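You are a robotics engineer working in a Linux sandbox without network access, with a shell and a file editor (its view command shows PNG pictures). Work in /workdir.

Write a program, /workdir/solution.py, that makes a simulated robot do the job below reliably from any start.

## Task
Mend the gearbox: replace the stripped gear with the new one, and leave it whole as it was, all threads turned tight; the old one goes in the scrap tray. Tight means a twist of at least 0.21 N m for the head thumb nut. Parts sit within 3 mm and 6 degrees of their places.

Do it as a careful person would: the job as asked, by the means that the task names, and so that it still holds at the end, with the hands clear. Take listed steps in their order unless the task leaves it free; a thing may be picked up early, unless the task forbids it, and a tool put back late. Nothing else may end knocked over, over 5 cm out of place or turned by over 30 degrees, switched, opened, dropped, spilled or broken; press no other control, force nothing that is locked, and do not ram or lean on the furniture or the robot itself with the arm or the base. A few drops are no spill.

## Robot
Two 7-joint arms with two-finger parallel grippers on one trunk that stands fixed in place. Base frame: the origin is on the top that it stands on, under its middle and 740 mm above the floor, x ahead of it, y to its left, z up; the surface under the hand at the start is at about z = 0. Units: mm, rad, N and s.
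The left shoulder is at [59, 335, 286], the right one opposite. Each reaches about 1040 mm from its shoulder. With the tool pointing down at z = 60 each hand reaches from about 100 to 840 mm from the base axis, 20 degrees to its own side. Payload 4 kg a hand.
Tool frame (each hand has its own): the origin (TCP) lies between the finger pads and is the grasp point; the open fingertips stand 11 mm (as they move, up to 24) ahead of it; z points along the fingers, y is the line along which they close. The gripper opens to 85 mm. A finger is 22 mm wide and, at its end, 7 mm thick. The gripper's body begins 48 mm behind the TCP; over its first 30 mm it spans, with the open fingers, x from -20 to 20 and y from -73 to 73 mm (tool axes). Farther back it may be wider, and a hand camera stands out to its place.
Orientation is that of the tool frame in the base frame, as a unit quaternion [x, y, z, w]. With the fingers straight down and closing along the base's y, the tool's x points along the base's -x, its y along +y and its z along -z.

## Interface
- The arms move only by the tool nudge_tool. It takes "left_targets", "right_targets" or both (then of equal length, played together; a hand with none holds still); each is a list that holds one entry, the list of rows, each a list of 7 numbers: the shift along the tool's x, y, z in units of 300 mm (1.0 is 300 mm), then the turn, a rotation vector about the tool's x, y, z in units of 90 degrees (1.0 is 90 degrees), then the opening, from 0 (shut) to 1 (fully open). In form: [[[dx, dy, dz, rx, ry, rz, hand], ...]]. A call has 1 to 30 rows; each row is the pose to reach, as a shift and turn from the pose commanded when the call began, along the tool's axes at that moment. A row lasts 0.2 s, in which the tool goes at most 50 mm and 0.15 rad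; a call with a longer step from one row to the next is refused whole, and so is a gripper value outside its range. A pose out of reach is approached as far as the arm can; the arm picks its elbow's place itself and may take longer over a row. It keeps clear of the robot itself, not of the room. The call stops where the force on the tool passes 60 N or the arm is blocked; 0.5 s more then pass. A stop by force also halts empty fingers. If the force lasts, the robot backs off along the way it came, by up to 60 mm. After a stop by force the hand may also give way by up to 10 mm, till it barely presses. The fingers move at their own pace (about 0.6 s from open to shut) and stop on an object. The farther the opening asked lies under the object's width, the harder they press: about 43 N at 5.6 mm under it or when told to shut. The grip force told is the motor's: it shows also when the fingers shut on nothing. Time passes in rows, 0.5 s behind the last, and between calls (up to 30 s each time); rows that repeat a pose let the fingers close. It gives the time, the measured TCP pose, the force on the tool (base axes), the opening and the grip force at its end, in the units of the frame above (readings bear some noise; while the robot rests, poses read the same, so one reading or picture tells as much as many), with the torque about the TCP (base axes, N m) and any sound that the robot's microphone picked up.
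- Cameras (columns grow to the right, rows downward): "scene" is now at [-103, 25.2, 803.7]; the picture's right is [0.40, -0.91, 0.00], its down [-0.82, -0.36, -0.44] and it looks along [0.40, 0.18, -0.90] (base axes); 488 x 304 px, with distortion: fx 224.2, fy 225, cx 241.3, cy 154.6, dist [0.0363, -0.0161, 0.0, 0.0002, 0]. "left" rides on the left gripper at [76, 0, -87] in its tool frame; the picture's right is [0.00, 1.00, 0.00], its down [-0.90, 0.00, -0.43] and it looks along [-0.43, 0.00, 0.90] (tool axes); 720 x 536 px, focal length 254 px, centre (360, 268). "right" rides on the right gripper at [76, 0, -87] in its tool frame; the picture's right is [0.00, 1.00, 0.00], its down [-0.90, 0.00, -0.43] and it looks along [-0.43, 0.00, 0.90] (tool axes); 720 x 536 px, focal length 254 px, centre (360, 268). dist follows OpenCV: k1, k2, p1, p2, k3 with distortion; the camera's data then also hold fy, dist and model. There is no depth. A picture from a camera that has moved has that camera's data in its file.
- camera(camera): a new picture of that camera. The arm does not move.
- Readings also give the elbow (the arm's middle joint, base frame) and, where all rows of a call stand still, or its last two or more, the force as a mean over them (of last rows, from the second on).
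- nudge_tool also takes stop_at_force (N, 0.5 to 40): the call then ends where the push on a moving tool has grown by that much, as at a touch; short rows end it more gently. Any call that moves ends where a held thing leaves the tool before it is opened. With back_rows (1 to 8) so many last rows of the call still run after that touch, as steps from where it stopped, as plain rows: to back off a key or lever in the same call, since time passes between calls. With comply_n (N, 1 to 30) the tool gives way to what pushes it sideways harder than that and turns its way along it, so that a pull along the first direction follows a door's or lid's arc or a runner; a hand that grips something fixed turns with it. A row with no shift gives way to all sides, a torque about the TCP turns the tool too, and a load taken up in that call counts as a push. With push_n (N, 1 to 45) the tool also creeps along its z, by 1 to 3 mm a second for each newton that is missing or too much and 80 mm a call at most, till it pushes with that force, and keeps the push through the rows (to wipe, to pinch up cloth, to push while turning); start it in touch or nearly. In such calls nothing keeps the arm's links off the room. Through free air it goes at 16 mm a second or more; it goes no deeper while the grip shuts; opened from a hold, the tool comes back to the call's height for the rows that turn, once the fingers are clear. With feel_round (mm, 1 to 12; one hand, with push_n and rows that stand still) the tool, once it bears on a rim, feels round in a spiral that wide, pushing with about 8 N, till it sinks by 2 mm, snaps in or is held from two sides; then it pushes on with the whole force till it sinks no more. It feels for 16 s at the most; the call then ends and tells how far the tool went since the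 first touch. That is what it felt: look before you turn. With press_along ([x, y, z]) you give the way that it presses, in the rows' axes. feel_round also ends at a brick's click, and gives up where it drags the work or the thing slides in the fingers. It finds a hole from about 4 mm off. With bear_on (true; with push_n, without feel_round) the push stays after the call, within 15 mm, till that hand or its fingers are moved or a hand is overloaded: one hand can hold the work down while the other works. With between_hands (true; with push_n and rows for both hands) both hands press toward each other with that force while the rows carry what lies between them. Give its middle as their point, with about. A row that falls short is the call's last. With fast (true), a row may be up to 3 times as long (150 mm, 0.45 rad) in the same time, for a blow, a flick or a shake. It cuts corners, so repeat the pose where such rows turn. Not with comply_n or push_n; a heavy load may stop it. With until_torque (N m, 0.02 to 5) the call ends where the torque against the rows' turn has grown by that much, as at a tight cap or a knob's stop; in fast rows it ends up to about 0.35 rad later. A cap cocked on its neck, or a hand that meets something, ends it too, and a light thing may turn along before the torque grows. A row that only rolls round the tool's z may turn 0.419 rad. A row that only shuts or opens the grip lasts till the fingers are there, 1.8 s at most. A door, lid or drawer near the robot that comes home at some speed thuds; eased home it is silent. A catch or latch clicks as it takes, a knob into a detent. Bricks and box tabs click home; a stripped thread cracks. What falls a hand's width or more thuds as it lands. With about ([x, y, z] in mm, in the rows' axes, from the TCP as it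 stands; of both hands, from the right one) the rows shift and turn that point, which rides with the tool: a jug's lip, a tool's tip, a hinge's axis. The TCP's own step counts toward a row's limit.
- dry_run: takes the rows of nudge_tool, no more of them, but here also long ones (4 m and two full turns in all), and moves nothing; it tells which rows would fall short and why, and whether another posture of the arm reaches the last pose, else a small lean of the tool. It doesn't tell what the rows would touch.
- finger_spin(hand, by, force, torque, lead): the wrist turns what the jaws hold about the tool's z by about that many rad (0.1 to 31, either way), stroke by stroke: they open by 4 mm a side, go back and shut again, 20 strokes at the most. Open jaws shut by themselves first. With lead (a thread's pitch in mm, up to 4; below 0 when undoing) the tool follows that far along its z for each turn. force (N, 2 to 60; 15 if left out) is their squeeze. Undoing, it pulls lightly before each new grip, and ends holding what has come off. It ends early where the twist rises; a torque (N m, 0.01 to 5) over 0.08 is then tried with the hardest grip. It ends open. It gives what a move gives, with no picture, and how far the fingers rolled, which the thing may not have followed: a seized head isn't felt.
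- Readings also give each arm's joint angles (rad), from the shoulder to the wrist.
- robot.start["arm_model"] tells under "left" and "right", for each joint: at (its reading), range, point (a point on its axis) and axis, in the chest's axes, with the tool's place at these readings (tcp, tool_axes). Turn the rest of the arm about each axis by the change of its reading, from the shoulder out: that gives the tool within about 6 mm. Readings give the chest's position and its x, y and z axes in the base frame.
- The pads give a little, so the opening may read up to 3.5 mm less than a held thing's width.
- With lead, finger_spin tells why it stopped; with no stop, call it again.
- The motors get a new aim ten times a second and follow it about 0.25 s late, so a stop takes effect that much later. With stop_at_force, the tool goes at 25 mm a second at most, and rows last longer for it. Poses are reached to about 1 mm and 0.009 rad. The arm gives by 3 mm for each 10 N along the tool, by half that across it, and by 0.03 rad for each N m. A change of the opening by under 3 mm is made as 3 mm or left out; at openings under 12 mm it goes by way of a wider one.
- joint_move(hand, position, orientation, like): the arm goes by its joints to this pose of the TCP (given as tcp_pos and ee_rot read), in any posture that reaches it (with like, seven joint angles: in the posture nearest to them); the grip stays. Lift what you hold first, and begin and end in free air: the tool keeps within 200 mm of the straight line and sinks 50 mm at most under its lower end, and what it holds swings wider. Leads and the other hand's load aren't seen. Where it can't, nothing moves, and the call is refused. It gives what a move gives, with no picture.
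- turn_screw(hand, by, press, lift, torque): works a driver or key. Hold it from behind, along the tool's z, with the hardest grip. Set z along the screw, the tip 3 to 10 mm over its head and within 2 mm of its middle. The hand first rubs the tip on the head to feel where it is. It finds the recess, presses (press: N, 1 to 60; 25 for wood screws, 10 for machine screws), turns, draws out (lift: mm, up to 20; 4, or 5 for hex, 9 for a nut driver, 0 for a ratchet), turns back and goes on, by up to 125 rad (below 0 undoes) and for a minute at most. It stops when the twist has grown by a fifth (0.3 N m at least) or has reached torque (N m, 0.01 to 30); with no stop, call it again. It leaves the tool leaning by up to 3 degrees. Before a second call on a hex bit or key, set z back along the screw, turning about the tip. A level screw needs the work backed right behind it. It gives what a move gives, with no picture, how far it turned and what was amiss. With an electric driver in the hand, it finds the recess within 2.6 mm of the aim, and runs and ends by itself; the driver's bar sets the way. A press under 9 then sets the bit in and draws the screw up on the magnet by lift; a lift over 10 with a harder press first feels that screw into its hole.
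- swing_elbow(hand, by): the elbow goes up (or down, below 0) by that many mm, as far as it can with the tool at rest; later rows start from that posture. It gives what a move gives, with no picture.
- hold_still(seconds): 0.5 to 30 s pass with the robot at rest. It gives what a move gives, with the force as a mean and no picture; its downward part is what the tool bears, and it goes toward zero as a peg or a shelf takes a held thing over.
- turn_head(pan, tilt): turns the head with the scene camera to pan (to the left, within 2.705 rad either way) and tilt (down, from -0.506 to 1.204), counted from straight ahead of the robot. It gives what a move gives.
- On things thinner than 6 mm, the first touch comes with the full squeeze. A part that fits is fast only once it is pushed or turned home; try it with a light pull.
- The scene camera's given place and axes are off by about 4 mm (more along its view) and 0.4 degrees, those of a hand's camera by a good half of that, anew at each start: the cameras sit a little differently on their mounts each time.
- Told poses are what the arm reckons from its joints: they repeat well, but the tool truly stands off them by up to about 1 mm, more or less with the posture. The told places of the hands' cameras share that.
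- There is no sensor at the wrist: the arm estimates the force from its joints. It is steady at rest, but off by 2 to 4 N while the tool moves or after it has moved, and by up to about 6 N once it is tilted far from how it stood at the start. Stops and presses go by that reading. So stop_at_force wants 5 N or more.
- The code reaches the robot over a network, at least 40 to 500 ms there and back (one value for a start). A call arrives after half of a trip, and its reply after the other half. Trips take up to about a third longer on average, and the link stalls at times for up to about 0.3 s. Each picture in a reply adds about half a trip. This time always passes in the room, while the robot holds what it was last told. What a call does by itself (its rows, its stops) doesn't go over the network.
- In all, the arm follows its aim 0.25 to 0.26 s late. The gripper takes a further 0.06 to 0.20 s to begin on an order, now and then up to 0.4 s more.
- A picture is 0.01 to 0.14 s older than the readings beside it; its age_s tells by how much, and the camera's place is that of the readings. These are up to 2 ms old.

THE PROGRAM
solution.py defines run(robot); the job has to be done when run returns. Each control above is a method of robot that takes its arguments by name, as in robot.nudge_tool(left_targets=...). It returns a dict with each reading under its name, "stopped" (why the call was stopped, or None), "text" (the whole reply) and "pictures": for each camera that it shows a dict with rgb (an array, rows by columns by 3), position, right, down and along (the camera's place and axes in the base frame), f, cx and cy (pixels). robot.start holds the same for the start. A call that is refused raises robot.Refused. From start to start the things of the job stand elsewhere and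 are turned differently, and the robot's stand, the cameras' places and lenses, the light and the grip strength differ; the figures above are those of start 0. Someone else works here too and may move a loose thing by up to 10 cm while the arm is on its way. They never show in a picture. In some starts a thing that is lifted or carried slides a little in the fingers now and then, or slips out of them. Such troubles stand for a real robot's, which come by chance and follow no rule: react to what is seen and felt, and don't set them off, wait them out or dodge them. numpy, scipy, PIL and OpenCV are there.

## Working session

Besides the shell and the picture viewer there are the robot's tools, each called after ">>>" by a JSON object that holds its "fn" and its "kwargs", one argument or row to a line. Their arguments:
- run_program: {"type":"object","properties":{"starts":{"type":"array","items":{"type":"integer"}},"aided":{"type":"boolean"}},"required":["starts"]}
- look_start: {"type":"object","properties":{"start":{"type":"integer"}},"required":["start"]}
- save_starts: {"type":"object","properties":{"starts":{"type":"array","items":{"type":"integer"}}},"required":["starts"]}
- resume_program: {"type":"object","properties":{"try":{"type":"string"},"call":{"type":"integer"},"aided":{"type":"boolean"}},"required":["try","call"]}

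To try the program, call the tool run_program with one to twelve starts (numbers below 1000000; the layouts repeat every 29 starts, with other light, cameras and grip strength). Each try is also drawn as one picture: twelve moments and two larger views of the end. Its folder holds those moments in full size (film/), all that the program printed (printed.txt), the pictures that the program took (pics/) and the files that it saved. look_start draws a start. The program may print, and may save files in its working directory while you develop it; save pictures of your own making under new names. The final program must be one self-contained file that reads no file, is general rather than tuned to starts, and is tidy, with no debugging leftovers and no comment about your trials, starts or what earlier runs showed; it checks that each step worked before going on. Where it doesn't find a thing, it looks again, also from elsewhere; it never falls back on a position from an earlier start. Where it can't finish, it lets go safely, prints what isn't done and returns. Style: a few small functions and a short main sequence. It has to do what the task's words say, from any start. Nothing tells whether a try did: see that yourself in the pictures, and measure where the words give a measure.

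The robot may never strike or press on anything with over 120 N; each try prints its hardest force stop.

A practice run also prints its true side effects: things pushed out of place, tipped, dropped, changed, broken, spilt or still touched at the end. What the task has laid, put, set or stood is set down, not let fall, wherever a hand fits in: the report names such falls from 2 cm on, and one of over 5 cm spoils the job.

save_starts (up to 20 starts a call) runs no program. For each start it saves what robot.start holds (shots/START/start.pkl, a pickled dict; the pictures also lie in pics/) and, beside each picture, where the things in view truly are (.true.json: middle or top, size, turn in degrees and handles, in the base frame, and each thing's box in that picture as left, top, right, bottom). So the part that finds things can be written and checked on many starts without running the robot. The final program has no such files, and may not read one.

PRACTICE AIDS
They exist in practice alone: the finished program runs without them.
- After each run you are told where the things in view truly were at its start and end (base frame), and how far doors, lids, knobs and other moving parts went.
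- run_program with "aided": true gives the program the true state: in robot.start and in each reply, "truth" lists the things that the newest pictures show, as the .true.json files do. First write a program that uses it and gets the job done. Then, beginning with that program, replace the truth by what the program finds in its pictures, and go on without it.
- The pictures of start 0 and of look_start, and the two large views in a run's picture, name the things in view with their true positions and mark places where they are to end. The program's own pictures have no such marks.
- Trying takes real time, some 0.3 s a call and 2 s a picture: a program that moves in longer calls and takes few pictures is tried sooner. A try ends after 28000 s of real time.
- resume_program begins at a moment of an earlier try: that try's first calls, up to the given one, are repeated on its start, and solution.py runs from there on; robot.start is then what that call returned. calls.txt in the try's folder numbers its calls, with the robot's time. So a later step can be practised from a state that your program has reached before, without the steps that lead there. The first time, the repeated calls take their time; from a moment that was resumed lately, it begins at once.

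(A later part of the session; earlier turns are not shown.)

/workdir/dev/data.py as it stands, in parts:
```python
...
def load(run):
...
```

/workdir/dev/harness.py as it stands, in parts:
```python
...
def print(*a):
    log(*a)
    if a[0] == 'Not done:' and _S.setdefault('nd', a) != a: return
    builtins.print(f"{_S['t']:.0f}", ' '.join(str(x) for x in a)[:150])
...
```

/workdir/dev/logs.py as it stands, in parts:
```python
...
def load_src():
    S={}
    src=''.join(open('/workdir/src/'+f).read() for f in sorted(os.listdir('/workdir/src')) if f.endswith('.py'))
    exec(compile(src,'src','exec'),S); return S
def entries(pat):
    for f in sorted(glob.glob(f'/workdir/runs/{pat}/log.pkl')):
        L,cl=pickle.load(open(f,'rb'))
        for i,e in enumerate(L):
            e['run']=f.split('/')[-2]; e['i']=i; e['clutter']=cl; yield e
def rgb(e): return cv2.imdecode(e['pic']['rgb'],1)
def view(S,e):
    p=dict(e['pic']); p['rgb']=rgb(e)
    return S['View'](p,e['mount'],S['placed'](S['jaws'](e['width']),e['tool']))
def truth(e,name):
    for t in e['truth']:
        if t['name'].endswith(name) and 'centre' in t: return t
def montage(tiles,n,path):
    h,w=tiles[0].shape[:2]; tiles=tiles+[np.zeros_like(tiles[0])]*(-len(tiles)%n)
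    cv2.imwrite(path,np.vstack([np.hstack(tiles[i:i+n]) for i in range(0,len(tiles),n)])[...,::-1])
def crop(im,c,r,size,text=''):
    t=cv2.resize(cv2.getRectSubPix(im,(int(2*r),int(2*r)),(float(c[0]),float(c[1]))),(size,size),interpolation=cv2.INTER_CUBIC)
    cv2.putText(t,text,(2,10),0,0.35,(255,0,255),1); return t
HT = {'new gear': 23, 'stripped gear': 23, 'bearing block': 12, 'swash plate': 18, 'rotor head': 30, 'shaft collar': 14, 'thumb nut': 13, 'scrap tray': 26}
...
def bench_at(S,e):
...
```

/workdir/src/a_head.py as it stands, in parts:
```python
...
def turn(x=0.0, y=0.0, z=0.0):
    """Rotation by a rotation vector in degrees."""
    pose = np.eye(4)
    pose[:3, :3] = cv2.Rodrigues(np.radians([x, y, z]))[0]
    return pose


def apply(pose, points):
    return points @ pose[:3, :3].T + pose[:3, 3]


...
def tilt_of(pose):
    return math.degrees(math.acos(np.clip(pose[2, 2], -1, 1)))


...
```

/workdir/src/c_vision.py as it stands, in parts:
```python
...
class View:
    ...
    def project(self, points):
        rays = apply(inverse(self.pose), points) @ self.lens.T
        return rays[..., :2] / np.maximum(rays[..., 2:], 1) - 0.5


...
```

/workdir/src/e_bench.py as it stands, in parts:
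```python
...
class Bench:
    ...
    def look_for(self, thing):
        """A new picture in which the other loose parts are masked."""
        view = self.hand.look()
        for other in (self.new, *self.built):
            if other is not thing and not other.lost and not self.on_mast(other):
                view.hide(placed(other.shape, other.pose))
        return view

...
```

>>> {"fn": "run_program", "kwargs": {
  "starts": [70,71,72,73,74,75,76,77,78,79,80,81],
  "aided": true
}}

```text
start 70: the program ran to its end; ended at 371 s after 136 calls; force stops 0; side effects: none; picture: runs/026_start70/film.png
truly, at the start (base frame, mm): new gear middle [212.0, 51.0, 12.0], turned -76.0 degrees; bearing block middle [265.0, -140.0, 62.0], turned -90.0 degrees; swash plate middle [260.0, -140.0, 91.0], turned -90.0 degrees; rotor head middle [265.0, -140.0, 115.0], turned -90.0 degrees; head thumb nut middle [265.0, -140.0, 136.0], turned -90.0 degrees; stripped gear middle [265.0, -140.0, 44.0], turned -90.0 degrees; scrap tray top [245.0, 278.0, 4.0], turned -66.0 degrees; tail rotor middle [570.0, 75.0, 541.0], turned to -0.0 degrees (shut 0.0, open 360.0); leaflet middle [543.0, -92.0, 133.0], turned -86.0 degrees; blue tool box lid middle [573.0, -495.0, 270.0], turned to -0.0 degrees (shut 0.0, open 100.0); scrap tray middle [245.0, 278.0, 13.0], turned -66.0 degrees
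truly, at the end (base frame, mm): new gear middle [169.0, -266.0, 12.0], turned 8.0 degrees; bearing block middle [265.0, -140.0, 62.0], turned -90.0 degrees; swash plate middle [260.0, -140.0, 91.0], turned -90.0 degrees; rotor head middle [265.0, -140.0, 115.0], turned -90.0 degrees; head thumb nut middle [458.0, -466.0, 7.0], turned 178.0 degrees; stripped gear middle [265.0, -140.0, 44.0], turned -90.0 degrees; scrap tray top [245.0, 278.0, 4.0], turned -66.0 degrees; folded orange t-shirt middle [270.0, -523.0, 31.0], turned -89.0 degrees; folded orange t-shirt middle [279.0, -518.0, 10.0], turned -91.0 degrees; blue tool box lid middle [589.0, -511.0, 270.0], turned to -0.0 degrees (shut 0.0, open 100.0); open day tray middle [55.0, -610.0, 13.0], turned -90.0 degrees; leaflet middle [543.0, -92.0, 133.0], turned -86.0 degrees; blue tool box middle [596.0, -515.0, 115.0], turned 62.0 degrees
truly, parts that move: tail rotor turns from 0 (shut) to 360 (open) degrees: -0 at the start, -0 to -0 on the way, -0 at the end; blue tool box lid turns from 0 (shut) to 100 (open) degrees: -0 at the start, -0 to -0 on the way, -0 at the end
thumb  (7.0, 180) no drop rotor  a pose was out of reach no drop swash  the fingers cannot get at the swash plate no drop shaft  the fingers cannot get at the shaft collar no drop bearin the fingers cannot get at the bearing block no drop stripp the fingers cannot get at the stripped gear new ge (12.0, 0)

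start 71: the program ran to its end; ended at 280 s after 39 calls; force stops 0; side effects: none; picture: runs/026_start71/film.png
truly, at the start (base frame, mm): new gear middle [256.0, 75.0, 12.0], turned 149.0 degrees; bearing block middle [265.0, -140.0, 62.0], turned -90.0 degrees; swash plate middle [260.0, -140.0, 91.0], turned -90.0 degrees; rotor head middle [265.0, -140.0, 115.0], turned -90.0 degrees; head thumb nut middle [265.0, -140.0, 136.0], turned -90.0 degrees; stripped gear middle [265.0, -140.0, 44.0], turned -90.0 degrees; scrap tray top [227.0, 286.0, 4.0], turned -85.0 degrees; tail rotor middle [570.0, 75.0, 541.0], turned to -0.0 degrees (shut 0.0, open 360.0); leaflet middle [553.0, -14.0, 133.0], turned -93.0 degrees; blue tool box lid middle [573.0, -495.0, 270.0], turned to -0.0 degrees (shut 0.0, open 100.0); scrap tray middle [227.0, 286.0, 13.0], turned -85.0 degrees; blue tool box middle [581.0, -498.0, 115.0], turned 65.0 degrees; folded orange t-shirt middle [270.0, -523.0, 31.0], turned -89.0 degrees
truly, at the end (base frame, mm): new gear middle [256.0, 75.0, 12.0], turned 149.0 degrees; bearing block middle [265.0, -140.0, 62.0], turned -90.0 degrees; swash plate middle [260.0, -140.0, 91.0], turned -90.0 degrees; rotor head middle [265.0, -140.0, 115.0], turned -90.0 degrees; head thumb nut middle [171.0, -269.0, 7.0], turned 130.0 degrees; stripped gear middle [265.0, -140.0, 44.0], turned -90.0 degrees; blue tool box lid middle [573.0, -495.0, 270.0], turned to -0.0 degrees (shut 0.0, open 100.0); folded orange t-shirt middle [270.0, -523.0, 31.0], turned -89.0 degrees; folded orange t-shirt middle [279.0, -518.0, 10.0], turned -91.0 degrees; open day tray middle [55.0, -610.0, 13.0], turned -90.0 degrees; blue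 tool box middle [581.0, -498.0, 115.0], turned 65.0 degrees
truly, parts that move: tail rotor turns from 0 (shut) to 360 (open) degrees: -0 at the start, -0 to -0 on the way, -0 at the end; blue tool box lid turns from 0 (shut) to 100 (open) degrees: -0 at the start, -0 to -0 on the way, -0 at the end
 exception occurred:

Traceback (most recent call last):
  File "solution.py", line 1185, in run
    try: _run(robot)
         ~~~~^^^^^^^
  File "solution.py", line 1250, in _run
    except Setback as e: out.append(str(e)); bench.let_go()
                                             ~~~~~~~~~~~~^^
  File "solution.py", line 1171, in g
    _S['bench'] = self; log(name.upper(), *(x.name for x in a if isinstance(x, Thing))); r = f(self, *a, **k)
                                                                                             ~^^^^^^^^^^^^^^^
  File "solution.py", line 1075, in let_go
    raise Setback('the hand does not come clear')
<run_path>.Setback: the hand does not come clear

start 72: the program ran to its end; ended at 657 s after 272 calls; force stops 0; side effects: rotor gear old was dropped, not set down; picture: runs/026_start72/film.png
truly, at the start (base frame, mm): new gear middle [161.0, -18.0, 12.0], turned 36.0 degrees; bearing block middle [315.0, -90.0, 62.0], turned -90.0 degrees; swash plate middle [310.0, -90.0, 91.0], turned -90.0 degrees; rotor head middle [315.0, -90.0, 115.0], turned -90.0 degrees; head thumb nut middle [315.0, -90.0, 136.0], turned -90.0 degrees; stripped gear middle [315.0, -90.0, 44.0], turned -90.0 degrees; scrap tray top [205.0, 278.0, 4.0], turned -85.0 degrees; blue tool box lid middle [623.0, -445.0, 270.0], turned to -0.0 degrees (shut 0.0, open 100.0); leaflet middle [548.0, -27.0, 133.0], turned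 -99.0 degrees; blue tool box middle [631.0, -448.0, 115.0], turned 65.0 degrees; folded orange t-shirt middle [320.0, -473.0, 31.0], turned -89.0 degrees; scrap tray middle [205.0, 278.0, 13.0], turned -85.0 degrees; folded orange t-shirt middle [328.0, -468.0, 10.0], turned -91.0 degrees
truly, at the end (base frame, mm): new gear middle [213.0, -86.0, 26.0], turned 95.0 degrees; bearing block middle [213.0, -204.0, 6.0], turned -71.0 degrees; shaft collar middle [115.0, -189.0, 10.0], turned 88.0 degrees; swash plate middle [280.0, 81.0, 9.0], turned 155.0 degrees; rotor head middle [279.0, -262.0, 15.0], turned -58.0 degrees; head thumb nut middle [204.0, 83.0, 7.0], turned -45.0 degrees; stripped gear middle [227.0, -40.0, 17.0], turned -156.0 degrees; scrap tray top [205.0, 278.0, 4.0], turned -85.0 degrees; leaflet middle [548.0, -27.0, 133.0], turned -99.0 degrees; blue tool box lid middle [623.0, -445.0, 270.0], turned to -0.0 degrees (shut 0.0, open 100.0); scrap tray middle [205.0, 278.0, 13.0], turned -85.0 degrees; folded orange t-shirt middle [320.0, -473.0, 31.0], turned -89.0 degrees; folded orange t-shirt middle [328.0, -468.0, 10.0], turned -91.0 degrees; blue tool box middle [631.0, -448.0, 115.0], turned 65.0 degrees
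truly, parts that move: blue tool box lid turns from 0 (shut) to 100 (open) degrees: -0 at the start, -0 to -0 on the way, -0 at the end
thumb  (7.0, 180) rotor  (15.0, 90) swash  (9.0, 0) shaft  (10.0, 90) bearin (11.0, 4) stripp (20.0, 0) new ge (26.0, 22)

start 73: the program ran to its end; ended at 326 s after 63 calls; force stops 0; side effects: helicopter was pushed out of place; picture: runs/026_start73/film.png
truly, at the start (base frame, mm): new gear middle [141.0, 48.0, 12.0], turned 8.0 degrees; bearing block middle [265.0, -140.0, 62.0], turned -90.0 degrees; swash plate middle [260.0, -140.0, 91.0], turned -90.0 degrees; rotor head middle [265.0, -140.0, 115.0], turned -90.0 degrees; head thumb nut middle [265.0, -140.0, 136.0], turned -90.0 degrees; stripped gear middle [265.0, -140.0, 44.0], turned -90.0 degrees; scrap tray top [341.0, 256.0, 4.0], turned -108.0 degrees; tail rotor middle [570.0, 75.0, 541.0], turned to -0.0 degrees (shut 0.0, open 360.0); leaflet middle [480.0, -64.0, 133.0], turned -99.0 degrees; blue tool box lid middle [573.0, -495.0, 270.0], turned to -0.0 degrees (shut 0.0, open 100.0); scrap tray middle [341.0, 256.0, 13.0], turned -108.0 degrees; blue tool box middle [581.0, -498.0, 115.0], turned 65.0 degrees
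truly, at the end (base frame, mm): new gear middle [141.0, 48.0, 12.0], turned 8.0 degrees; bearing block middle [265.0, -140.0, 62.0], turned -90.0 degrees; swash plate middle [260.0, -140.0, 91.0], turned -90.0 degrees; rotor head middle [114.0, -139.0, 15.0], turned -59.0 degrees; head thumb nut middle [221.0, -310.0, 7.0], turned 128.0 degrees; stripped gear middle [265.0, -140.0, 44.0], turned -90.0 degrees; scrap tray top [341.0, 256.0, 4.0], turned -108.0 degrees; blue tool box lid middle [573.0, -495.0, 270.0], turned to -0.0 degrees (shut 0.0, open 100.0); folded orange t-shirt middle [270.0, -523.0, 31.0], turned -89.0 degrees; scrap tray middle [341.0, 256.0, 13.0], turned -108.0 degrees; leaflet middle [480.0, -64.0, 133.0], turned -99.0 degrees; blue tool box middle [581.0, -498.0, 115.0], turned 65.0 degrees; folded orange t-shirt middle [279.0, -518.0, 10.0], turned -91.0 degrees
truly, parts that move: tail rotor turns from 0 (shut) to 360 (open) degrees: -0 at the start, -0 to -0 on the way, -0 at the end; blue tool box lid turns from 0 (shut) to 100 (open) degrees: -0 at the start, -0 to -0 on the way, -0 at the end
thumb  (7.0, 0) no drop rotor  stopped in row 17 (left hand): the arm was blocked (upper arm on something outside); the commanded pose is now the measured one no drop swash  the fingers cannot get at the swash plate no drop shaft  the fingers cannot get at the shaft collar no drop bearin the fingers cannot get at the bearing block no drop stripp the fingers cannot get at the stripped gear no drop new ge a pose was out of reach

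start 74: the program ran to its end; ended at 673 s after 266 calls; force stops 0; side effects: rotor gear old was dropped, not set down; picture: runs/026_start74/film.png
truly, at the start (base frame, mm): new gear middle [116.0, 214.0, 12.0], turned -145.0 degrees; bearing block middle [265.0, -140.0, 62.0], turned -90.0 degrees; swash plate middle [260.0, -140.0, 91.0], turned -90.0 degrees; rotor head middle [265.0, -140.0, 115.0], turned -90.0 degrees; head thumb nut middle [265.0, -140.0, 136.0], turned -90.0 degrees; stripped gear middle [265.0, -140.0, 44.0], turned -90.0 degrees; scrap tray top [167.0, 49.0, 4.0], turned -165.0 degrees; blue tool box lid middle [573.0, -495.0, 270.0], turned to -0.0 degrees (shut 0.0, open 100.0); blue tool box middle [581.0, -498.0, 115.0], turned 65.0 degrees; leaflet middle [519.0, -25.0, 133.0], turned -97.0 degrees; folded orange t-shirt middle [270.0, -523.0, 31.0], turned -89.0 degrees; folded orange t-shirt middle [279.0, -518.0, 10.0], turned -91.0 degrees; scrap tray middle [167.0, 49.0, 13.0], turned -165.0 degrees
truly, at the end (base frame, mm): new gear middle [179.0, -275.0, 20.0], turned -113.0 degrees; bearing block middle [222.0, -255.0, 6.0], turned -19.0 degrees; shaft collar middle [158.0, 51.0, 14.0], turned -133.0 degrees; swash plate middle [160.0, -112.0, 9.0], turned -88.0 degrees; rotor head middle [83.0, -233.0, 15.0], turned -44.0 degrees; head thumb nut middle [257.0, -360.0, 7.0], turned 90.0 degrees; stripped gear middle [202.0, -191.0, 27.0], turned -75.0 degrees; scrap tray top [166.0, 49.0, 4.0], turned -165.0 degrees; folded orange t-shirt middle [270.0, -523.0, 31.0], turned -89.0 degrees; folded orange t-shirt middle [279.0, -518.0, 10.0], turned -91.0 degrees; blue tool box lid middle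 [573.0, -495.0, 270.0], turned to -0.0 degrees (shut 0.0, open 100.0); scrap tray middle [166.0, 49.0, 13.0], turned -165.0 degrees; open day tray middle [55.0, -610.0, 13.0], turned -90.0 degrees; blue tool box middle [581.0, -498.0, 115.0], turned 65.0 degrees; leaflet middle [549.0, -39.0, 133.0], turned -91.0 degrees
truly, parts that move: blue tool box lid turns from 0 (shut) to 100 (open) degrees: -0 at the start, -0 to -0 on the way, -0 at the end
thumb  (7.0, 180) rotor  (15.0, 90) swash  (9.0, 0) shaft  (14.0, 90) bearin (6.0, 180) stripp (27.0, 25) new ge (20.0, 12)

start 75: the program ran to its end; ended at 657 s after 263 calls; force stops 0; side effects: none; picture: runs/026_start75/film.png
truly, at the start (base frame, mm): new gear middle [165.0, 130.0, 12.0], turned -138.0 degrees; bearing block middle [315.0, -90.0, 62.0], turned -90.0 degrees; swash plate middle [310.0, -90.0, 91.0], turned -90.0 degrees; rotor head middle [315.0, -90.0, 115.0], turned -90.0 degrees; head thumb nut middle [315.0, -90.0, 136.0], turned -90.0 degrees; stripped gear middle [315.0, -90.0, 44.0], turned -90.0 degrees; scrap tray top [240.0, 301.0, 4.0], turned -77.0 degrees; leaflet middle [538.0, 15.0, 133.0], turned -82.0 degrees; scrap tray middle [240.0, 301.0, 13.0], turned -77.0 degrees
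truly, at the end (base frame, mm): new gear middle [242.0, -49.0, 25.0], turned -91.0 degrees; bearing block middle [113.0, -122.0, 6.0], turned -52.0 degrees; shaft collar middle [368.0, -184.0, 7.0], turned -152.0 degrees; swash plate middle [420.0, -286.0, 9.0], turned -153.0 degrees; rotor head middle [309.0, -227.0, 16.0], turned -86.0 degrees; head thumb nut middle [209.0, -113.0, 7.0], turned 172.0 degrees; stripped gear middle [210.0, 59.0, 12.0], turned -135.0 degrees; scrap tray top [240.0, 301.0, 4.0], turned -77.0 degrees; leaflet middle [540.0, 14.0, 133.0], turned -81.0 degrees; blue tool box lid middle [623.0, -445.0, 270.0], turned to -0.0 degrees (shut 0.0, open 100.0); scrap tray middle [240.0, 301.0, 13.0], turned -77.0 degrees; folded orange t-shirt middle [320.0, -473.0, 31.0], turned -89.0 degrees; folded orange t-shirt middle [328.0, -468.0, 10.0], turned -91.0 degrees; blue tool box middle [631.0, -448.0, 115.0], turned 65.0 degrees
truly, parts that move: blue tool box lid turns from 0 (shut) to 100 (open) degrees: -0 at the start, -0 to -0 on the way, -0 at the end
thumb  (7.0, 180) rotor  (16.0, 176) swash  (9.0, 180) shaft  (7.0, 0) bearin (6.0, 0) stripp (12.0, 0) new ge (25.0, 21)

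start 76: the program ran to its end; ended at 418 s after 111 calls; force stops 0; side effects: none; picture: runs/026_start76/film.png
truly, at the start (base frame, mm): new gear middle [214.0, 59.0, 12.0], turned 177.0 degrees; bearing block middle [265.0, -140.0, 62.0], turned -90.0 degrees; swash plate middle [260.0, -140.0, 91.0], turned -90.0 degrees; rotor head middle [265.0, -140.0, 115.0], turned -90.0 degrees; head thumb nut middle [265.0, -140.0, 136.0], turned -90.0 degrees; stripped gear middle [265.0, -140.0, 44.0], turned -90.0 degrees; scrap tray top [301.0, 248.0, 4.0], turned 117.0 degrees; blue tool box lid middle [573.0, -495.0, 270.0], turned to -0.0 degrees (shut 0.0, open 100.0); blue tool box middle [581.0, -498.0, 115.0], turned 65.0 degrees; leaflet middle [522.0, -36.0, 133.0], turned -87.0 degrees; scrap tray middle [301.0, 248.0, 13.0], turned 117.0 degrees
truly, at the end (base frame, mm): new gear middle [214.0, 59.0, 12.0], turned 177.0 degrees; bearing block middle [265.0, -140.0, 62.0], turned -90.0 degrees; shaft collar middle [265.0, -140.0, 75.0], turned -90.0 degrees; swash plate middle [252.0, -324.0, 9.0], turned 39.0 degrees; rotor head middle [290.0, -244.0, 15.0], turned 177.0 degrees; head thumb nut middle [130.0, -82.0, 7.0], turned 17.0 degrees; stripped gear middle [265.0, -140.0, 44.0], turned -90.0 degrees; blue tool box lid middle [573.0, -495.0, 270.0], turned to -0.0 degrees (shut 0.0, open 100.0); folded orange t-shirt middle [270.0, -523.0, 31.0], turned -89.0 degrees; folded orange t-shirt middle [279.0, -518.0, 10.0], turned -91.0 degrees; leaflet middle [522.0, -36.0, 133.0], turned -87.0 degrees; blue tool box middle [581.0, -498.0, 115.0], turned 65.0 degrees; open day tray middle [55.0, -610.0, 13.0], turned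 -90.0 degrees
truly, parts that move: blue tool box lid turns from 0 (shut) to 100 (open) degrees: -0 at the start, -0 to -0 on the way, -0 at the end
 exception occurred:

Traceback (most recent call last):
  File "solution.py", line 1185, in run
    try: _run(robot)
         ~~~~^^^^^^^
  File "solution.py", line 1250, in _run
    except Setback as e: out.append(str(e)); bench.let_go()
                                             ~~~~~~~~~~~~^^
  File "solution.py", line 1171, in g
    _S['bench'] = self; log(name.upper(), *(x.name for x in a if isinstance(x, Thing))); r = f(self, *a, **k)
                                                                                             ~^^^^^^^^^^^^^^^
  File "solution.py", line 1075, in let_go
    raise Setback('the hand does not come clear')
<run_path>.Setback: the hand does not come clear

start 77: the program ran to its end; ended at 654 s after 266 calls; force stops 0; side effects: none; picture: runs/026_start77/film.png
truly, at the start (base frame, mm): new gear middle [150.0, 31.0, 12.0], turned 77.0 degrees; bearing block middle [315.0, -90.0, 62.0], turned -90.0 degrees; swash plate middle [310.0, -90.0, 91.0], turned -90.0 degrees; rotor head middle [315.0, -90.0, 115.0], turned -90.0 degrees; head thumb nut middle [315.0, -90.0, 136.0], turned -90.0 degrees; stripped gear middle [315.0, -90.0, 44.0], turned -90.0 degrees; scrap tray top [345.0, 270.0, 4.0], turned -39.0 degrees; leaflet middle [580.0, -29.0, 133.0], turned -93.0 degrees; scrap tray middle [345.0, 270.0, 13.0], turned -39.0 degrees; blue tool box lid middle [623.0, -445.0, 270.0], turned to -0.0 degrees (shut 0.0, open 100.0)
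truly, at the end (base frame, mm): new gear middle [220.0, 25.0, 26.0], turned 156.0 degrees; bearing block middle [228.0, -117.0, 6.0], turned -88.0 degrees; shaft collar middle [134.0, -92.0, 10.0], turned 139.0 degrees; swash plate middle [180.0, -98.0, 9.0], turned 174.0 degrees; rotor head middle [371.0, -332.0, 15.0], turned -178.0 degrees; head thumb nut middle [356.0, -212.0, 7.0], turned 123.0 degrees; stripped gear middle [209.0, -23.0, 18.0], turned -143.0 degrees; scrap tray top [345.0, 270.0, 4.0], turned -39.0 degrees; scrap tray middle [345.0, 270.0, 13.0], turned -39.0 degrees; blue tool box lid middle [623.0, -445.0, 270.0], turned to -0.0 degrees (shut 0.0, open 100.0); leaflet middle [580.0, -29.0, 133.0], turned -93.0 degrees; folded orange t-shirt middle [320.0, -473.0, 31.0], turned -89.0 degrees; folded orange t-shirt middle [328.0, -468.0, 10.0], turned -91.0 degrees; blue tool box middle [631.0, -448.0, 115.0], turned 65.0 degrees
truly, parts that move: blue tool box lid turns from 0 (shut) to 100 (open) degrees: -0 at the start, -0 to -0 on the way, -0 at the end
thumb  (7.0, 180) rotor  (15.0, 180) swash  (9.0, 0) shaft  (10.0, 90) bearin (10.0, 17) stripp (21.0, 8) new ge (26.0, 22)

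start 78: the program ran to its end; ended at 281 s after 36 calls; force stops 0; side effects: none; picture: runs/026_start78/film.png
truly, at the start (base frame, mm): new gear middle [249.0, 116.0, 12.0], turned -177.0 degrees; bearing block middle [315.0, -140.0, 62.0], turned -90.0 degrees; swash plate middle [310.0, -140.0, 91.0], turned -90.0 degrees; rotor head middle [315.0, -140.0, 115.0], turned -90.0 degrees; head thumb nut middle [315.0, -140.0, 136.0], turned -90.0 degrees; stripped gear middle [315.0, -140.0, 44.0], turned -90.0 degrees; scrap tray top [409.0, 270.0, 4.0], turned -105.0 degrees; blue tool box lid middle [623.0, -495.0, 270.0], turned to -0.0 degrees (shut 0.0, open 100.0); tail rotor middle [620.0, 75.0, 541.0], turned to -0.0 degrees (shut 0.0, open 360.0); leaflet middle [548.0, -50.0, 133.0], turned -80.0 degrees; scrap tray middle [409.0, 270.0, 13.0], turned -105.0 degrees; blue tool box middle [631.0, -498.0, 115.0], turned 65.0 degrees; folded orange t-shirt middle [320.0, -523.0, 31.0], turned -89.0 degrees; folded orange t-shirt middle [329.0, -518.0, 10.0], turned -91.0 degrees
truly, at the end (base frame, mm): new gear middle [249.0, 116.0, 12.0], turned -177.0 degrees; bearing block middle [315.0, -140.0, 62.0], turned -90.0 degrees; swash plate middle [310.0, -140.0, 91.0], turned -91.0 degrees; rotor head middle [315.0, -140.0, 115.0], turned -91.0 degrees; head thumb nut middle [429.0, -215.0, 7.0], turned 77.0 degrees; stripped gear middle [315.0, -140.0, 44.0], turned -90.0 degrees; scrap tray top [409.0, 270.0, 4.0], turned -105.0 degrees; leaflet middle [548.0, -50.0, 133.0], turned -80.0 degrees; blue tool box lid middle [623.0, -495.0, 270.0], turned to -0.0 degrees (shut 0.0, open 100.0); folded orange t-shirt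 middle [320.0, -523.0, 31.0], turned -89.0 degrees; folded orange t-shirt middle [329.0, -518.0, 10.0], turned -91.0 degrees; blue tool box middle [631.0, -498.0, 115.0], turned 65.0 degrees
truly, parts that move: blue tool box lid turns from 0 (shut) to 100 (open) degrees: -0 at the start, -0 to -0 on the way, -0 at the end; tail rotor turns from 0 (shut) to 360 (open) degrees: -0 at the start, -0 to -0 on the way, -0 at the end
 exception occurred:

Traceback (most recent call last):
  File "solution.py", line 1185, in run
    try: _run(robot)
         ~~~~^^^^^^^
  File "solution.py", line 1250, in _run
    except Setback as e: out.append(str(e)); bench.let_go()
                                             ~~~~~~~~~~~~^^
  File "solution.py", line 1171, in g
    _S['bench'] = self; log(name.upper(), *(x.name for x in a if isinstance(x, Thing))); r = f(self, *a, **k)
                                                                                             ~^^^^^^^^^^^^^^^
  File "solution.py", line 1075, in let_go
    raise Setback('the hand does not come clear')
<run_path>.Setback: the hand does not come clear

start 79: the program ran to its end; ended at 658 s after 279 calls; force stops 0; side effects: none; picture: runs/026_start79/film.png
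truly, at the start (base frame, mm): new gear middle [231.0, 13.0, 12.0], turned 25.0 degrees; bearing block middle [265.0, -140.0, 62.0], turned -90.0 degrees; swash plate middle [260.0, -140.0, 91.0], turned -90.0 degrees; rotor head middle [265.0, -140.0, 115.0], turned -90.0 degrees; head thumb nut middle [265.0, -140.0, 136.0], turned -90.0 degrees; stripped gear middle [265.0, -140.0, 44.0], turned -90.0 degrees; scrap tray top [201.0, 181.0, 4.0], turned -172.0 degrees; blue tool box lid middle [573.0, -495.0, 270.0], turned to -0.0 degrees (shut 0.0, open 100.0); blue tool box middle [581.0, -498.0, 115.0], turned 65.0 degrees; tail rotor middle [570.0, 75.0, 541.0], turned to -0.0 degrees (shut 0.0, open 360.0); leaflet middle [549.0, -15.0, 133.0], turned -95.0 degrees; scrap tray middle [201.0, 181.0, 13.0], turned -172.0 degrees; folded orange t-shirt middle [270.0, -523.0, 31.0], turned -89.0 degrees; folded orange t-shirt middle [279.0, -518.0, 10.0], turned -91.0 degrees
truly, at the end (base frame, mm): new gear middle [108.0, -105.0, 12.0], turned 16.0 degrees; bearing block middle [144.0, -205.0, 23.0], turned -82.0 degrees; shaft collar middle [128.0, -259.0, 7.0], turned -59.0 degrees; swash plate middle [202.0, -179.0, 28.0], turned -90.0 degrees; rotor head middle [110.0, -163.0, 15.0], turned -171.0 degrees; head thumb nut middle [126.0, -221.0, 7.0], turned -55.0 degrees; stripped gear middle [100.0, -15.0, 12.0], turned -95.0 degrees; scrap tray top [201.0, 181.0, 4.0], turned -172.0 degrees; blue tool box lid middle [557.0, -466.0, 270.0], turned to -0.0 degrees (shut 0.0, open 100.0); scrap tray middle [201.0, 181.0, 13.0], turned -172.0 degrees; blue tool box middle [564.0, -470.0, 115.0], turned 56.0 degrees; folded orange t-shirt middle [270.0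, -523.0, 31.0], turned -89.0 degrees; folded orange t-shirt middle [279.0, -518.0, 10.0], turned -91.0 degrees; leaflet middle [549.0, -15.0, 133.0], turned -95.0 degrees
truly, parts that move: blue tool box lid turns from 0 (shut) to 100 (open) degrees: -0 at the start, -0 to -0 on the way, -0 at the end; tail rotor turns from 0 (shut) to 360 (open) degrees: -0 at the start, -0 to -0 on the way, -0 at the end
thumb  (7.0, 0) rotor  (15.0, 90) swash  (28.0, 104) shaft  (7.0, 0) bearin (23.0, 12) stripp (23.0, 17) new ge (12.0, 0)

start 80: the program ran to its end; ended at 402 s after 110 calls; force stops 0; side effects: none; picture: runs/026_start80/film.png
truly, at the start (base frame, mm): new gear middle [250.0, 57.0, 12.0], turned -179.0 degrees; bearing block middle [265.0, -140.0, 62.0], turned -90.0 degrees; swash plate middle [260.0, -140.0, 91.0], turned -90.0 degrees; rotor head middle [265.0, -140.0, 115.0], turned -90.0 degrees; head thumb nut middle [265.0, -140.0, 136.0], turned -90.0 degrees; stripped gear middle [265.0, -140.0, 44.0], turned -90.0 degrees; scrap tray top [397.0, 270.0, 4.0], turned -80.0 degrees; scrap tray middle [397.0, 270.0, 13.0], turned -80.0 degrees; leaflet middle [555.0, -81.0, 133.0], turned -90.0 degrees; blue tool box lid middle [573.0, -495.0, 270.0], turned to -0.0 degrees (shut 0.0, open 100.0)
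truly, at the end (base frame, mm): new gear middle [250.0, 57.0, 12.0], turned -179.0 degrees; bearing block middle [265.0, -140.0, 62.0], turned -90.0 degrees; shaft collar middle [265.0, -140.0, 75.0], turned -90.0 degrees; swash plate middle [231.0, -23.0, 9.0], turned -99.0 degrees; rotor head middle [143.0, -156.0, 15.0], turned -50.0 degrees; head thumb nut middle [167.0, -22.0, 15.0], turned -45.0 degrees; stripped gear middle [266.0, -140.0, 44.0], turned -91.0 degrees; blue tool box lid middle [573.0, -495.0, 270.0], turned to -0.0 degrees (shut 0.0, open 100.0); leaflet middle [555.0, -81.0, 133.0], turned -90.0 degrees; scrap tray middle [397.0, 270.0, 13.0], turned -80.0 degrees; folded orange t-shirt middle [270.0, -523.0, 31.0], turned -89.0 degrees; blue tool box middle [581.0, -498.0, 115.0], turned 65.0 degrees; folded orange t-shirt middle [278.0, -518.0, 10.0], turned -91.0 degrees
truly, parts that move: blue tool box lid turns from 0 (shut) to 100 (open) degrees: -0 at the start, -0 to -0 on the way, -0 at the end
 exception occurred:

Traceback (most recent call last):
  File "solution.py", line 1185, in run
    try: _run(robot)
         ~~~~^^^^^^^
  File "solution.py", line 1250, in _run
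    except Setback as e: out.append(str(e)); bench.let_go()
                                             ~~~~~~~~~~~~^^
  File "solution.py", line 1171, in g
    _S['bench'] = self; log(name.upper(), *(x.name for x in a if isinstance(x, Thing))); r = f(self, *a, **k)
                                                                                             ~^^^^^^^^^^^^^^^
  File "solution.py", line 1075, in let_go
    raise Setback('the hand does not come clear')
<run_path>.Setback: the hand does not come clear

start 81: the program ran to its end; ended at 646 s after 270 calls; force stops 0; side effects: helicopter was pushed out of place; picture: runs/026_start81/film.png
truly, at the start (base frame, mm): new gear middle [254.0, 78.0, 12.0], turned -10.0 degrees; bearing block middle [265.0, -140.0, 62.0], turned -90.0 degrees; swash plate middle [260.0, -140.0, 91.0], turned -90.0 degrees; rotor head middle [265.0, -140.0, 115.0], turned -90.0 degrees; head thumb nut middle [265.0, -140.0, 136.0], turned -90.0 degrees; stripped gear middle [265.0, -140.0, 44.0], turned -90.0 degrees; scrap tray top [253.0, 282.0, 4.0], turned -53.0 degrees; tail rotor middle [570.0, 75.0, 541.0], turned to -0.0 degrees (shut 0.0, open 360.0); leaflet middle [534.0, -29.0, 133.0], turned -94.0 degrees; blue tool box lid middle [573.0, -495.0, 270.0], turned to -0.0 degrees (shut 0.0, open 100.0); scrap tray middle [253.0, 282.0, 13.0], turned -53.0 degrees; blue tool box middle [581.0, -498.0, 115.0], turned 65.0 degrees
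truly, at the end (base frame, mm): new gear middle [74.0, -219.0, 23.0], turned 107.0 degrees; bearing block middle [194.0, 7.0, 6.0], turned 178.0 degrees; shaft collar middle [199.0, -26.0, 10.0], turned -150.0 degrees; swash plate middle [101.0, -186.0, 14.0], turned -49.0 degrees; rotor head middle [229.0, -283.0, 15.0], turned -118.0 degrees; head thumb nut middle [279.0, -319.0, 15.0], turned 111.0 degrees; stripped gear middle [188.0, -89.0, 18.0], turned -17.0 degrees; scrap tray top [253.0, 282.0, 4.0], turned -53.0 degrees; blue tool box lid middle [573.0, -495.0, 270.0], turned to -0.0 degrees (shut 0.0, open 100.0); folded orange t-shirt middle [270.0, -523.0, 31.0], turned -89.0 degrees; folded orange t-shirt middle [279.0, -518.0, 10.0], turned -91.0 degrees; open day tray middle [55.0, -610.0, 13.0], turned -90.0 degrees; blue tool box middle [581.0, -498.0, 115.0], turned 65.0 degrees
truly, parts that move: tail rotor turns from 0 (shut) to 360 (open) degrees: -0 at the start, -0.1 to -0 on the way, -0.1 at the end; blue tool box lid turns from 0 (shut) to 100 (open) degrees: -0 at the start, -0 to -0 on the way, -0 at the end
thumb  (15.0, 90) rotor  (15.0, 90) swash  (9.0, 180) shaft  (10.0, 90) bearin (6.0, 0) stripp (18.0, 9) new ge (23.0, 17)
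```

```bash
cd /workdir; for s in 71 76 78 80; do echo == $s; grep "  \. l\|DROPPED\|Setback\|LET_GO" runs/026_start$s/verbose.txt | tail -9 | cut -c1-260 | sed 's/F \[[^]]*\]//'; done; echo == 73; grep -B3 -A4 "blocked" runs/026_start73/verbose.txt | cut -c1-220| sed 's/F \[[^]]*\]//'; python3 - <<'EOF'
import pickle,numpy as np
np.set_printoptions(precision=2,suppress=True)
import glob
s=pickle.load(open(sorted(glob.glob('/workdir/shots/*/start.pkl'))[0],'rb')); m=s['arm_model']['left']
for k,v in m.items(): print(k,np.array(v).round(2).tolist())
EOF
```

```text
== 71
 278.0       . l [ 170.9 -268.4  158.5] h123 p0 w85.1  q [ 1.4  0.8  0.   1.1 -0.   1.2 -0.4] ["stopped in row 1 (left hand): the arm was blocked (hand on the robot's body); the commanded pose is now the me"]
 278.0 LET_GO
 278.8       . l [ 170.9 -268.4  158.5] h123 p0 w85.1  q [ 1.4  0.8  0.   1.1 -0.   1.2 -0.4] 
 279.5       . l [ 170.9 -268.3  158.2] h123 p0 w85.1  q [ 1.4  0.8  0.   1.1 -0.   1.2 -0.4] ["stopped in row 1 (left hand): the arm was blocked (hand on the robot's body); the commanded pose is now the me"]
    raise Setback('the hand does not come clear')
<run_path>.Setback: the hand does not come clear
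    except Setback as e: out.append(str(e)); bench.let_go()
    raise Setback('the hand does not come clear')
<run_path>.Setback: the hand does not come clear
== 76
 416.4       . l [ 220.3 -270.9  193.3] h61 p54 w85.2  q [ 2.   0.7  0.5  1.9 -1.5 -0.4  1.9] ['left hand out of reach, approached as far as the arm can: row 2 (row 2: the arm would meet the other arm; shor']
 416.4 LET_GO
 417.4       . l [ 220.2 -270.9  193.4] h61 p54 w85.2  q [ 2.   0.7  0.5  1.9 -1.5 -0.4  1.9] 
 418.3       . l [ 220.3 -270.9  193.3] h61 p54 w85.2  q [ 2.   0.7  0.5  1.9 -1.5 -0.4  1.9] ['left hand out of reach, approached as far as the arm can: row 1 (row 1: the arm would meet the other arm; shor']
    raise Setback('the hand does not come clear')
<run_path>.Setback: the hand does not come clear
    except Setback as e: out.append(str(e)); bench.let_go()
    raise Setback('the hand does not come clear')
<run_path>.Setback: the hand does not come clear
== 78
 278.6       . l [ 346.7 -193.5  184.8] h91 p43 w85.2  q [ 0.7  1.3 -0.7  0.2  0.1  2.1  0.5] ['left hand out of reach, approached as far as the arm can: row 2 (row 2: joint 6 at its end (1 is at the should']
 278.6 LET_GO
 279.4       . l [ 346.2 -193.6  184. ] h91 p43 w85.2  q [ 0.7  1.3 -0.7  0.2  0.1  2.1  0.5] 
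 280.5       . l [ 345.7 -192.5  194.7] h91 p43 w85.2  q [ 0.7  1.3 -0.8  0.2  0.1  2.   0.5] ['left hand out of reach, approached as far as the arm can: row 1 (row 1: joint 6 at its end (1 is at the should']
    raise Setback('the hand does not come clear')
<run_path>.Setback: the hand does not come clear
    except Setback as e: out.append(str(e)); bench.let_go()
    raise Setback('the hand does not come clear')
<run_path>.Setback: the hand does not come clear
== 80
 399.9       . l [204.3  -0.1 110.3] h159 p67 w85.2  q [-0.6  1.9 -1.5  2.5 -1.2 -0.6  1.6] ['left hand out of reach, approached as far as the arm can: row 2 (row 2: joint 4 at its end (1 is at the should']
 399.9 LET_GO
 400.7       . l [204.2  -0.1 110.3] h159 p67 w85.2  q [-0.6  1.9 -1.5  2.5 -1.2 -0.6  1.6] 
 401.8       . l [206.3  -0.9 133.7] h158 p67 w85.2  q [-0.6  1.7 -1.5  2.5 -1.2 -0.5  1.6] ['left hand out of reach, approached as far as the arm can: row 2 (row 2: joint 4 at its end (1 is at the should']
    raise Setback('the hand does not come clear')
<run_path>.Setback: the hand does not come clear
    except Setback as e: out.append(str(e)); bench.let_go()
    raise Setback('the hand does not come clear')
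<run_path>.Setback: the hand does not come clear
== 73
 313.1       . l [ 264.5 -133.5  132.2] h90 p30 w41.4  q [ 0.7  0.5 -0.4  2.1 -0.5  0.2  1. ] 
 314.2       . l [ 265.  -133.9  133.4] h90 p30 w30.0  q [ 0.7  0.5 -0.4  2.1 -0.5  0.2  1. ] 
 317.4       . l [ 264.8 -133.9  183.3] h90 p30 w30.0  q [ 0.7  0.4 -0.3  2.  -0.4  0.3  0.9] 
 321.6       . l [ 121.3 -129.2   80.5] h150 p50 w30.0  q [ 0.3  1.3 -1.2  2.5 -0.5 -0.9  0.5] ['the left upper arm leant on something, up to 68 N', 'stopped in row 17 (left hand): the arm was blocked (u
 321.6 TAKE swash plate
 321.6 TAKE shaft collar
 321.6 TAKE bearing block
 321.6 TAKE stripped gear
at [-0.17, 0.25, -0.7, 1.56, 0.16, 1.39, 2.6]
range [[-3.05, 3.05], [-2.2, 2.2], [-3.05, 3.05], [0.03, 2.53], [-3.05, 3.05], [-2.04, 2.04], [-3.05, 3.05]]
point [[60.0, 330.0, -128.3], [59.1, 335.3, 0.0], [108.8, 350.3, 204.0], [156.6, 353.6, 409.0], [329.5, 242.7, 373.3], [418.9, 189.0, 354.7], [419.1, 188.7, 187.2]]
axis [[0.0, 0.0, -1.0], [-0.17, 0.99, 0.0], [0.24, 0.04, 0.97], [0.48, 0.86, -0.16], [0.84, -0.51, -0.18], [0.51, 0.86, 0.0], [0.0, -0.0, -1.0]]Traceback (most recent call last):
  File "<stdin>", line 5, in <module>
numpy._core._exceptions._UFuncOutputCastingError: Cannot cast ufunc 'multiply' output from dtype('float64') to dtype('bool') with casting rule 'same_kind'
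```

View /workdir/runs/026_start73/film.png

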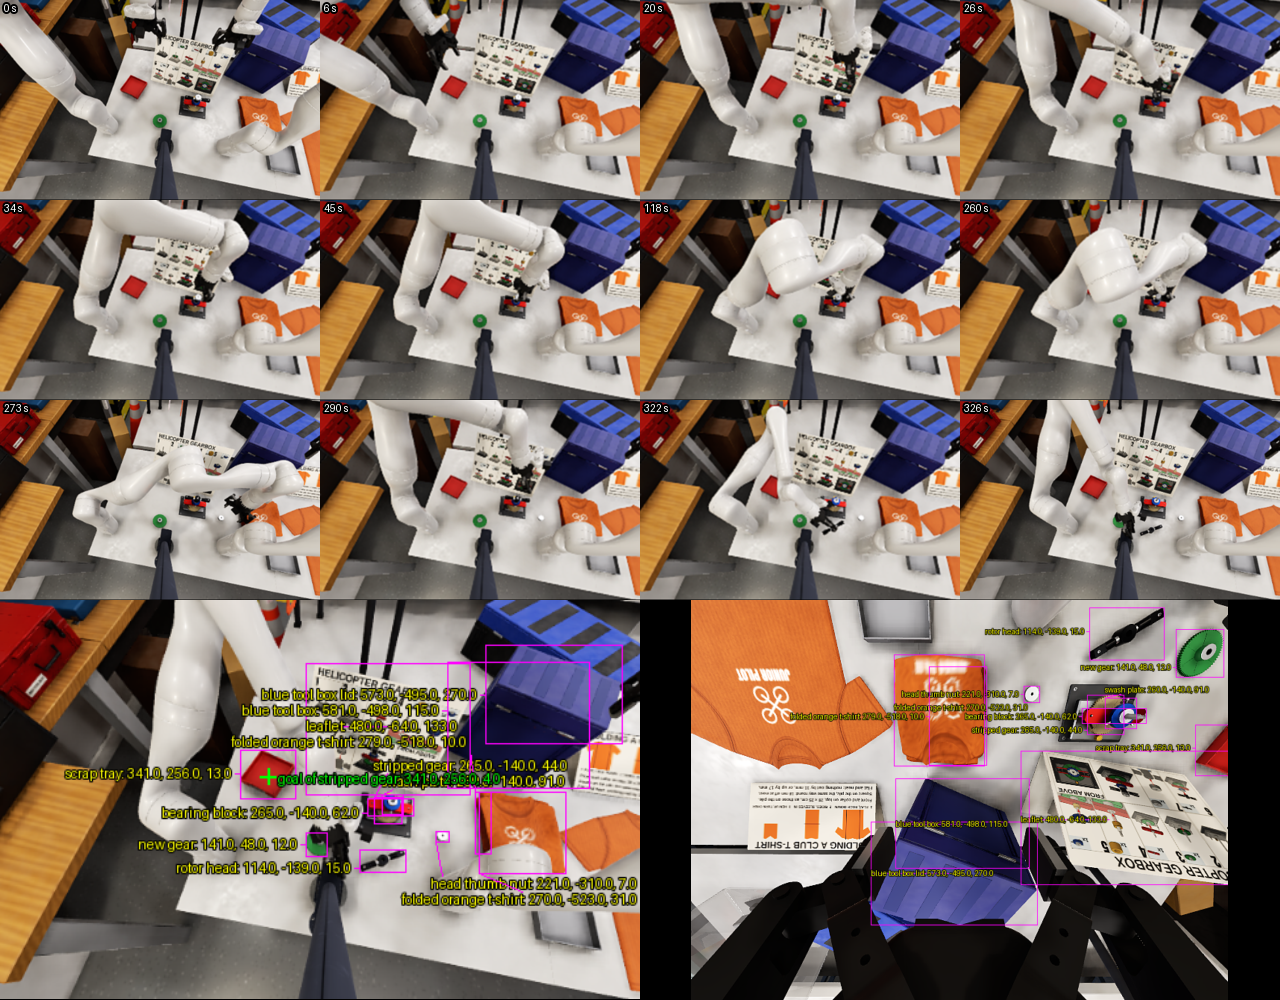

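```bash
cd /workdir; cat > /tmp/s1.py <<'EOF'
import sys,time,itertools; sys.path.insert(0,'/workdir/dev')
from logs import *
S=load_src(); globals().update({k:v for k,v in S.items() if k not in globals()})
np.set_printoptions(precision=0,suppress=True,linewidth=200)
def samples(pat='026_*'):
    g={}
    for e in entries(pat):
        if 'study' in e: g.setdefault((e['run'],e['study'][0]),[]).append(e)
    for k,es in g.items():
        name,place=es[0]['study'][1:3]
        t=next((truth(e,name) for e in es if truth(e,name)),None) or (es[0]['study'][3:] or [None])[0]
        if t: yield k,name,place,t,es
def views_of(es,name):
    out=[]
    for e in es:
        b,T=bench_at(S,e); out.append(b.look_for(T[name]))
    return out,T[name]
def err(name,pose,t):
    c=apply(pose,np.array([0,-5*(name=='swash plate'),HT[name]/2])); tl=tilt_of(pose); tt=t['tilt']
    if name in('thumb nut','shaft collar','bearing block'): tl,tt=min(tl,180-tl),min(tt,180-tt)
    d=c-t['centre']
    if name=='swash plate': d=min((apply(pose@turn(z=a),np.array([0,-5,9]))-t['centre'] for a in (0,120,240)),key=np.linalg.norm)
    return d,tl-tt
if __name__=='__main__':
    tiles=[]
    for k,name,place,t,es in samples():
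        e=es[min(1,len(es)-1)]; v=view(S,e); c=v.project(np.array(t['centre'],float))
        tiles.append(crop(rgb(e),c,75,150,f"{k[0][-2:]} {name[:5]} t{t['tilt']} n{len(es)}"))
    montage(tiles,10,'/workdir/m.png'); print(len(tiles))
EOF
python3 /tmp/s1.py
```

```text
49
```

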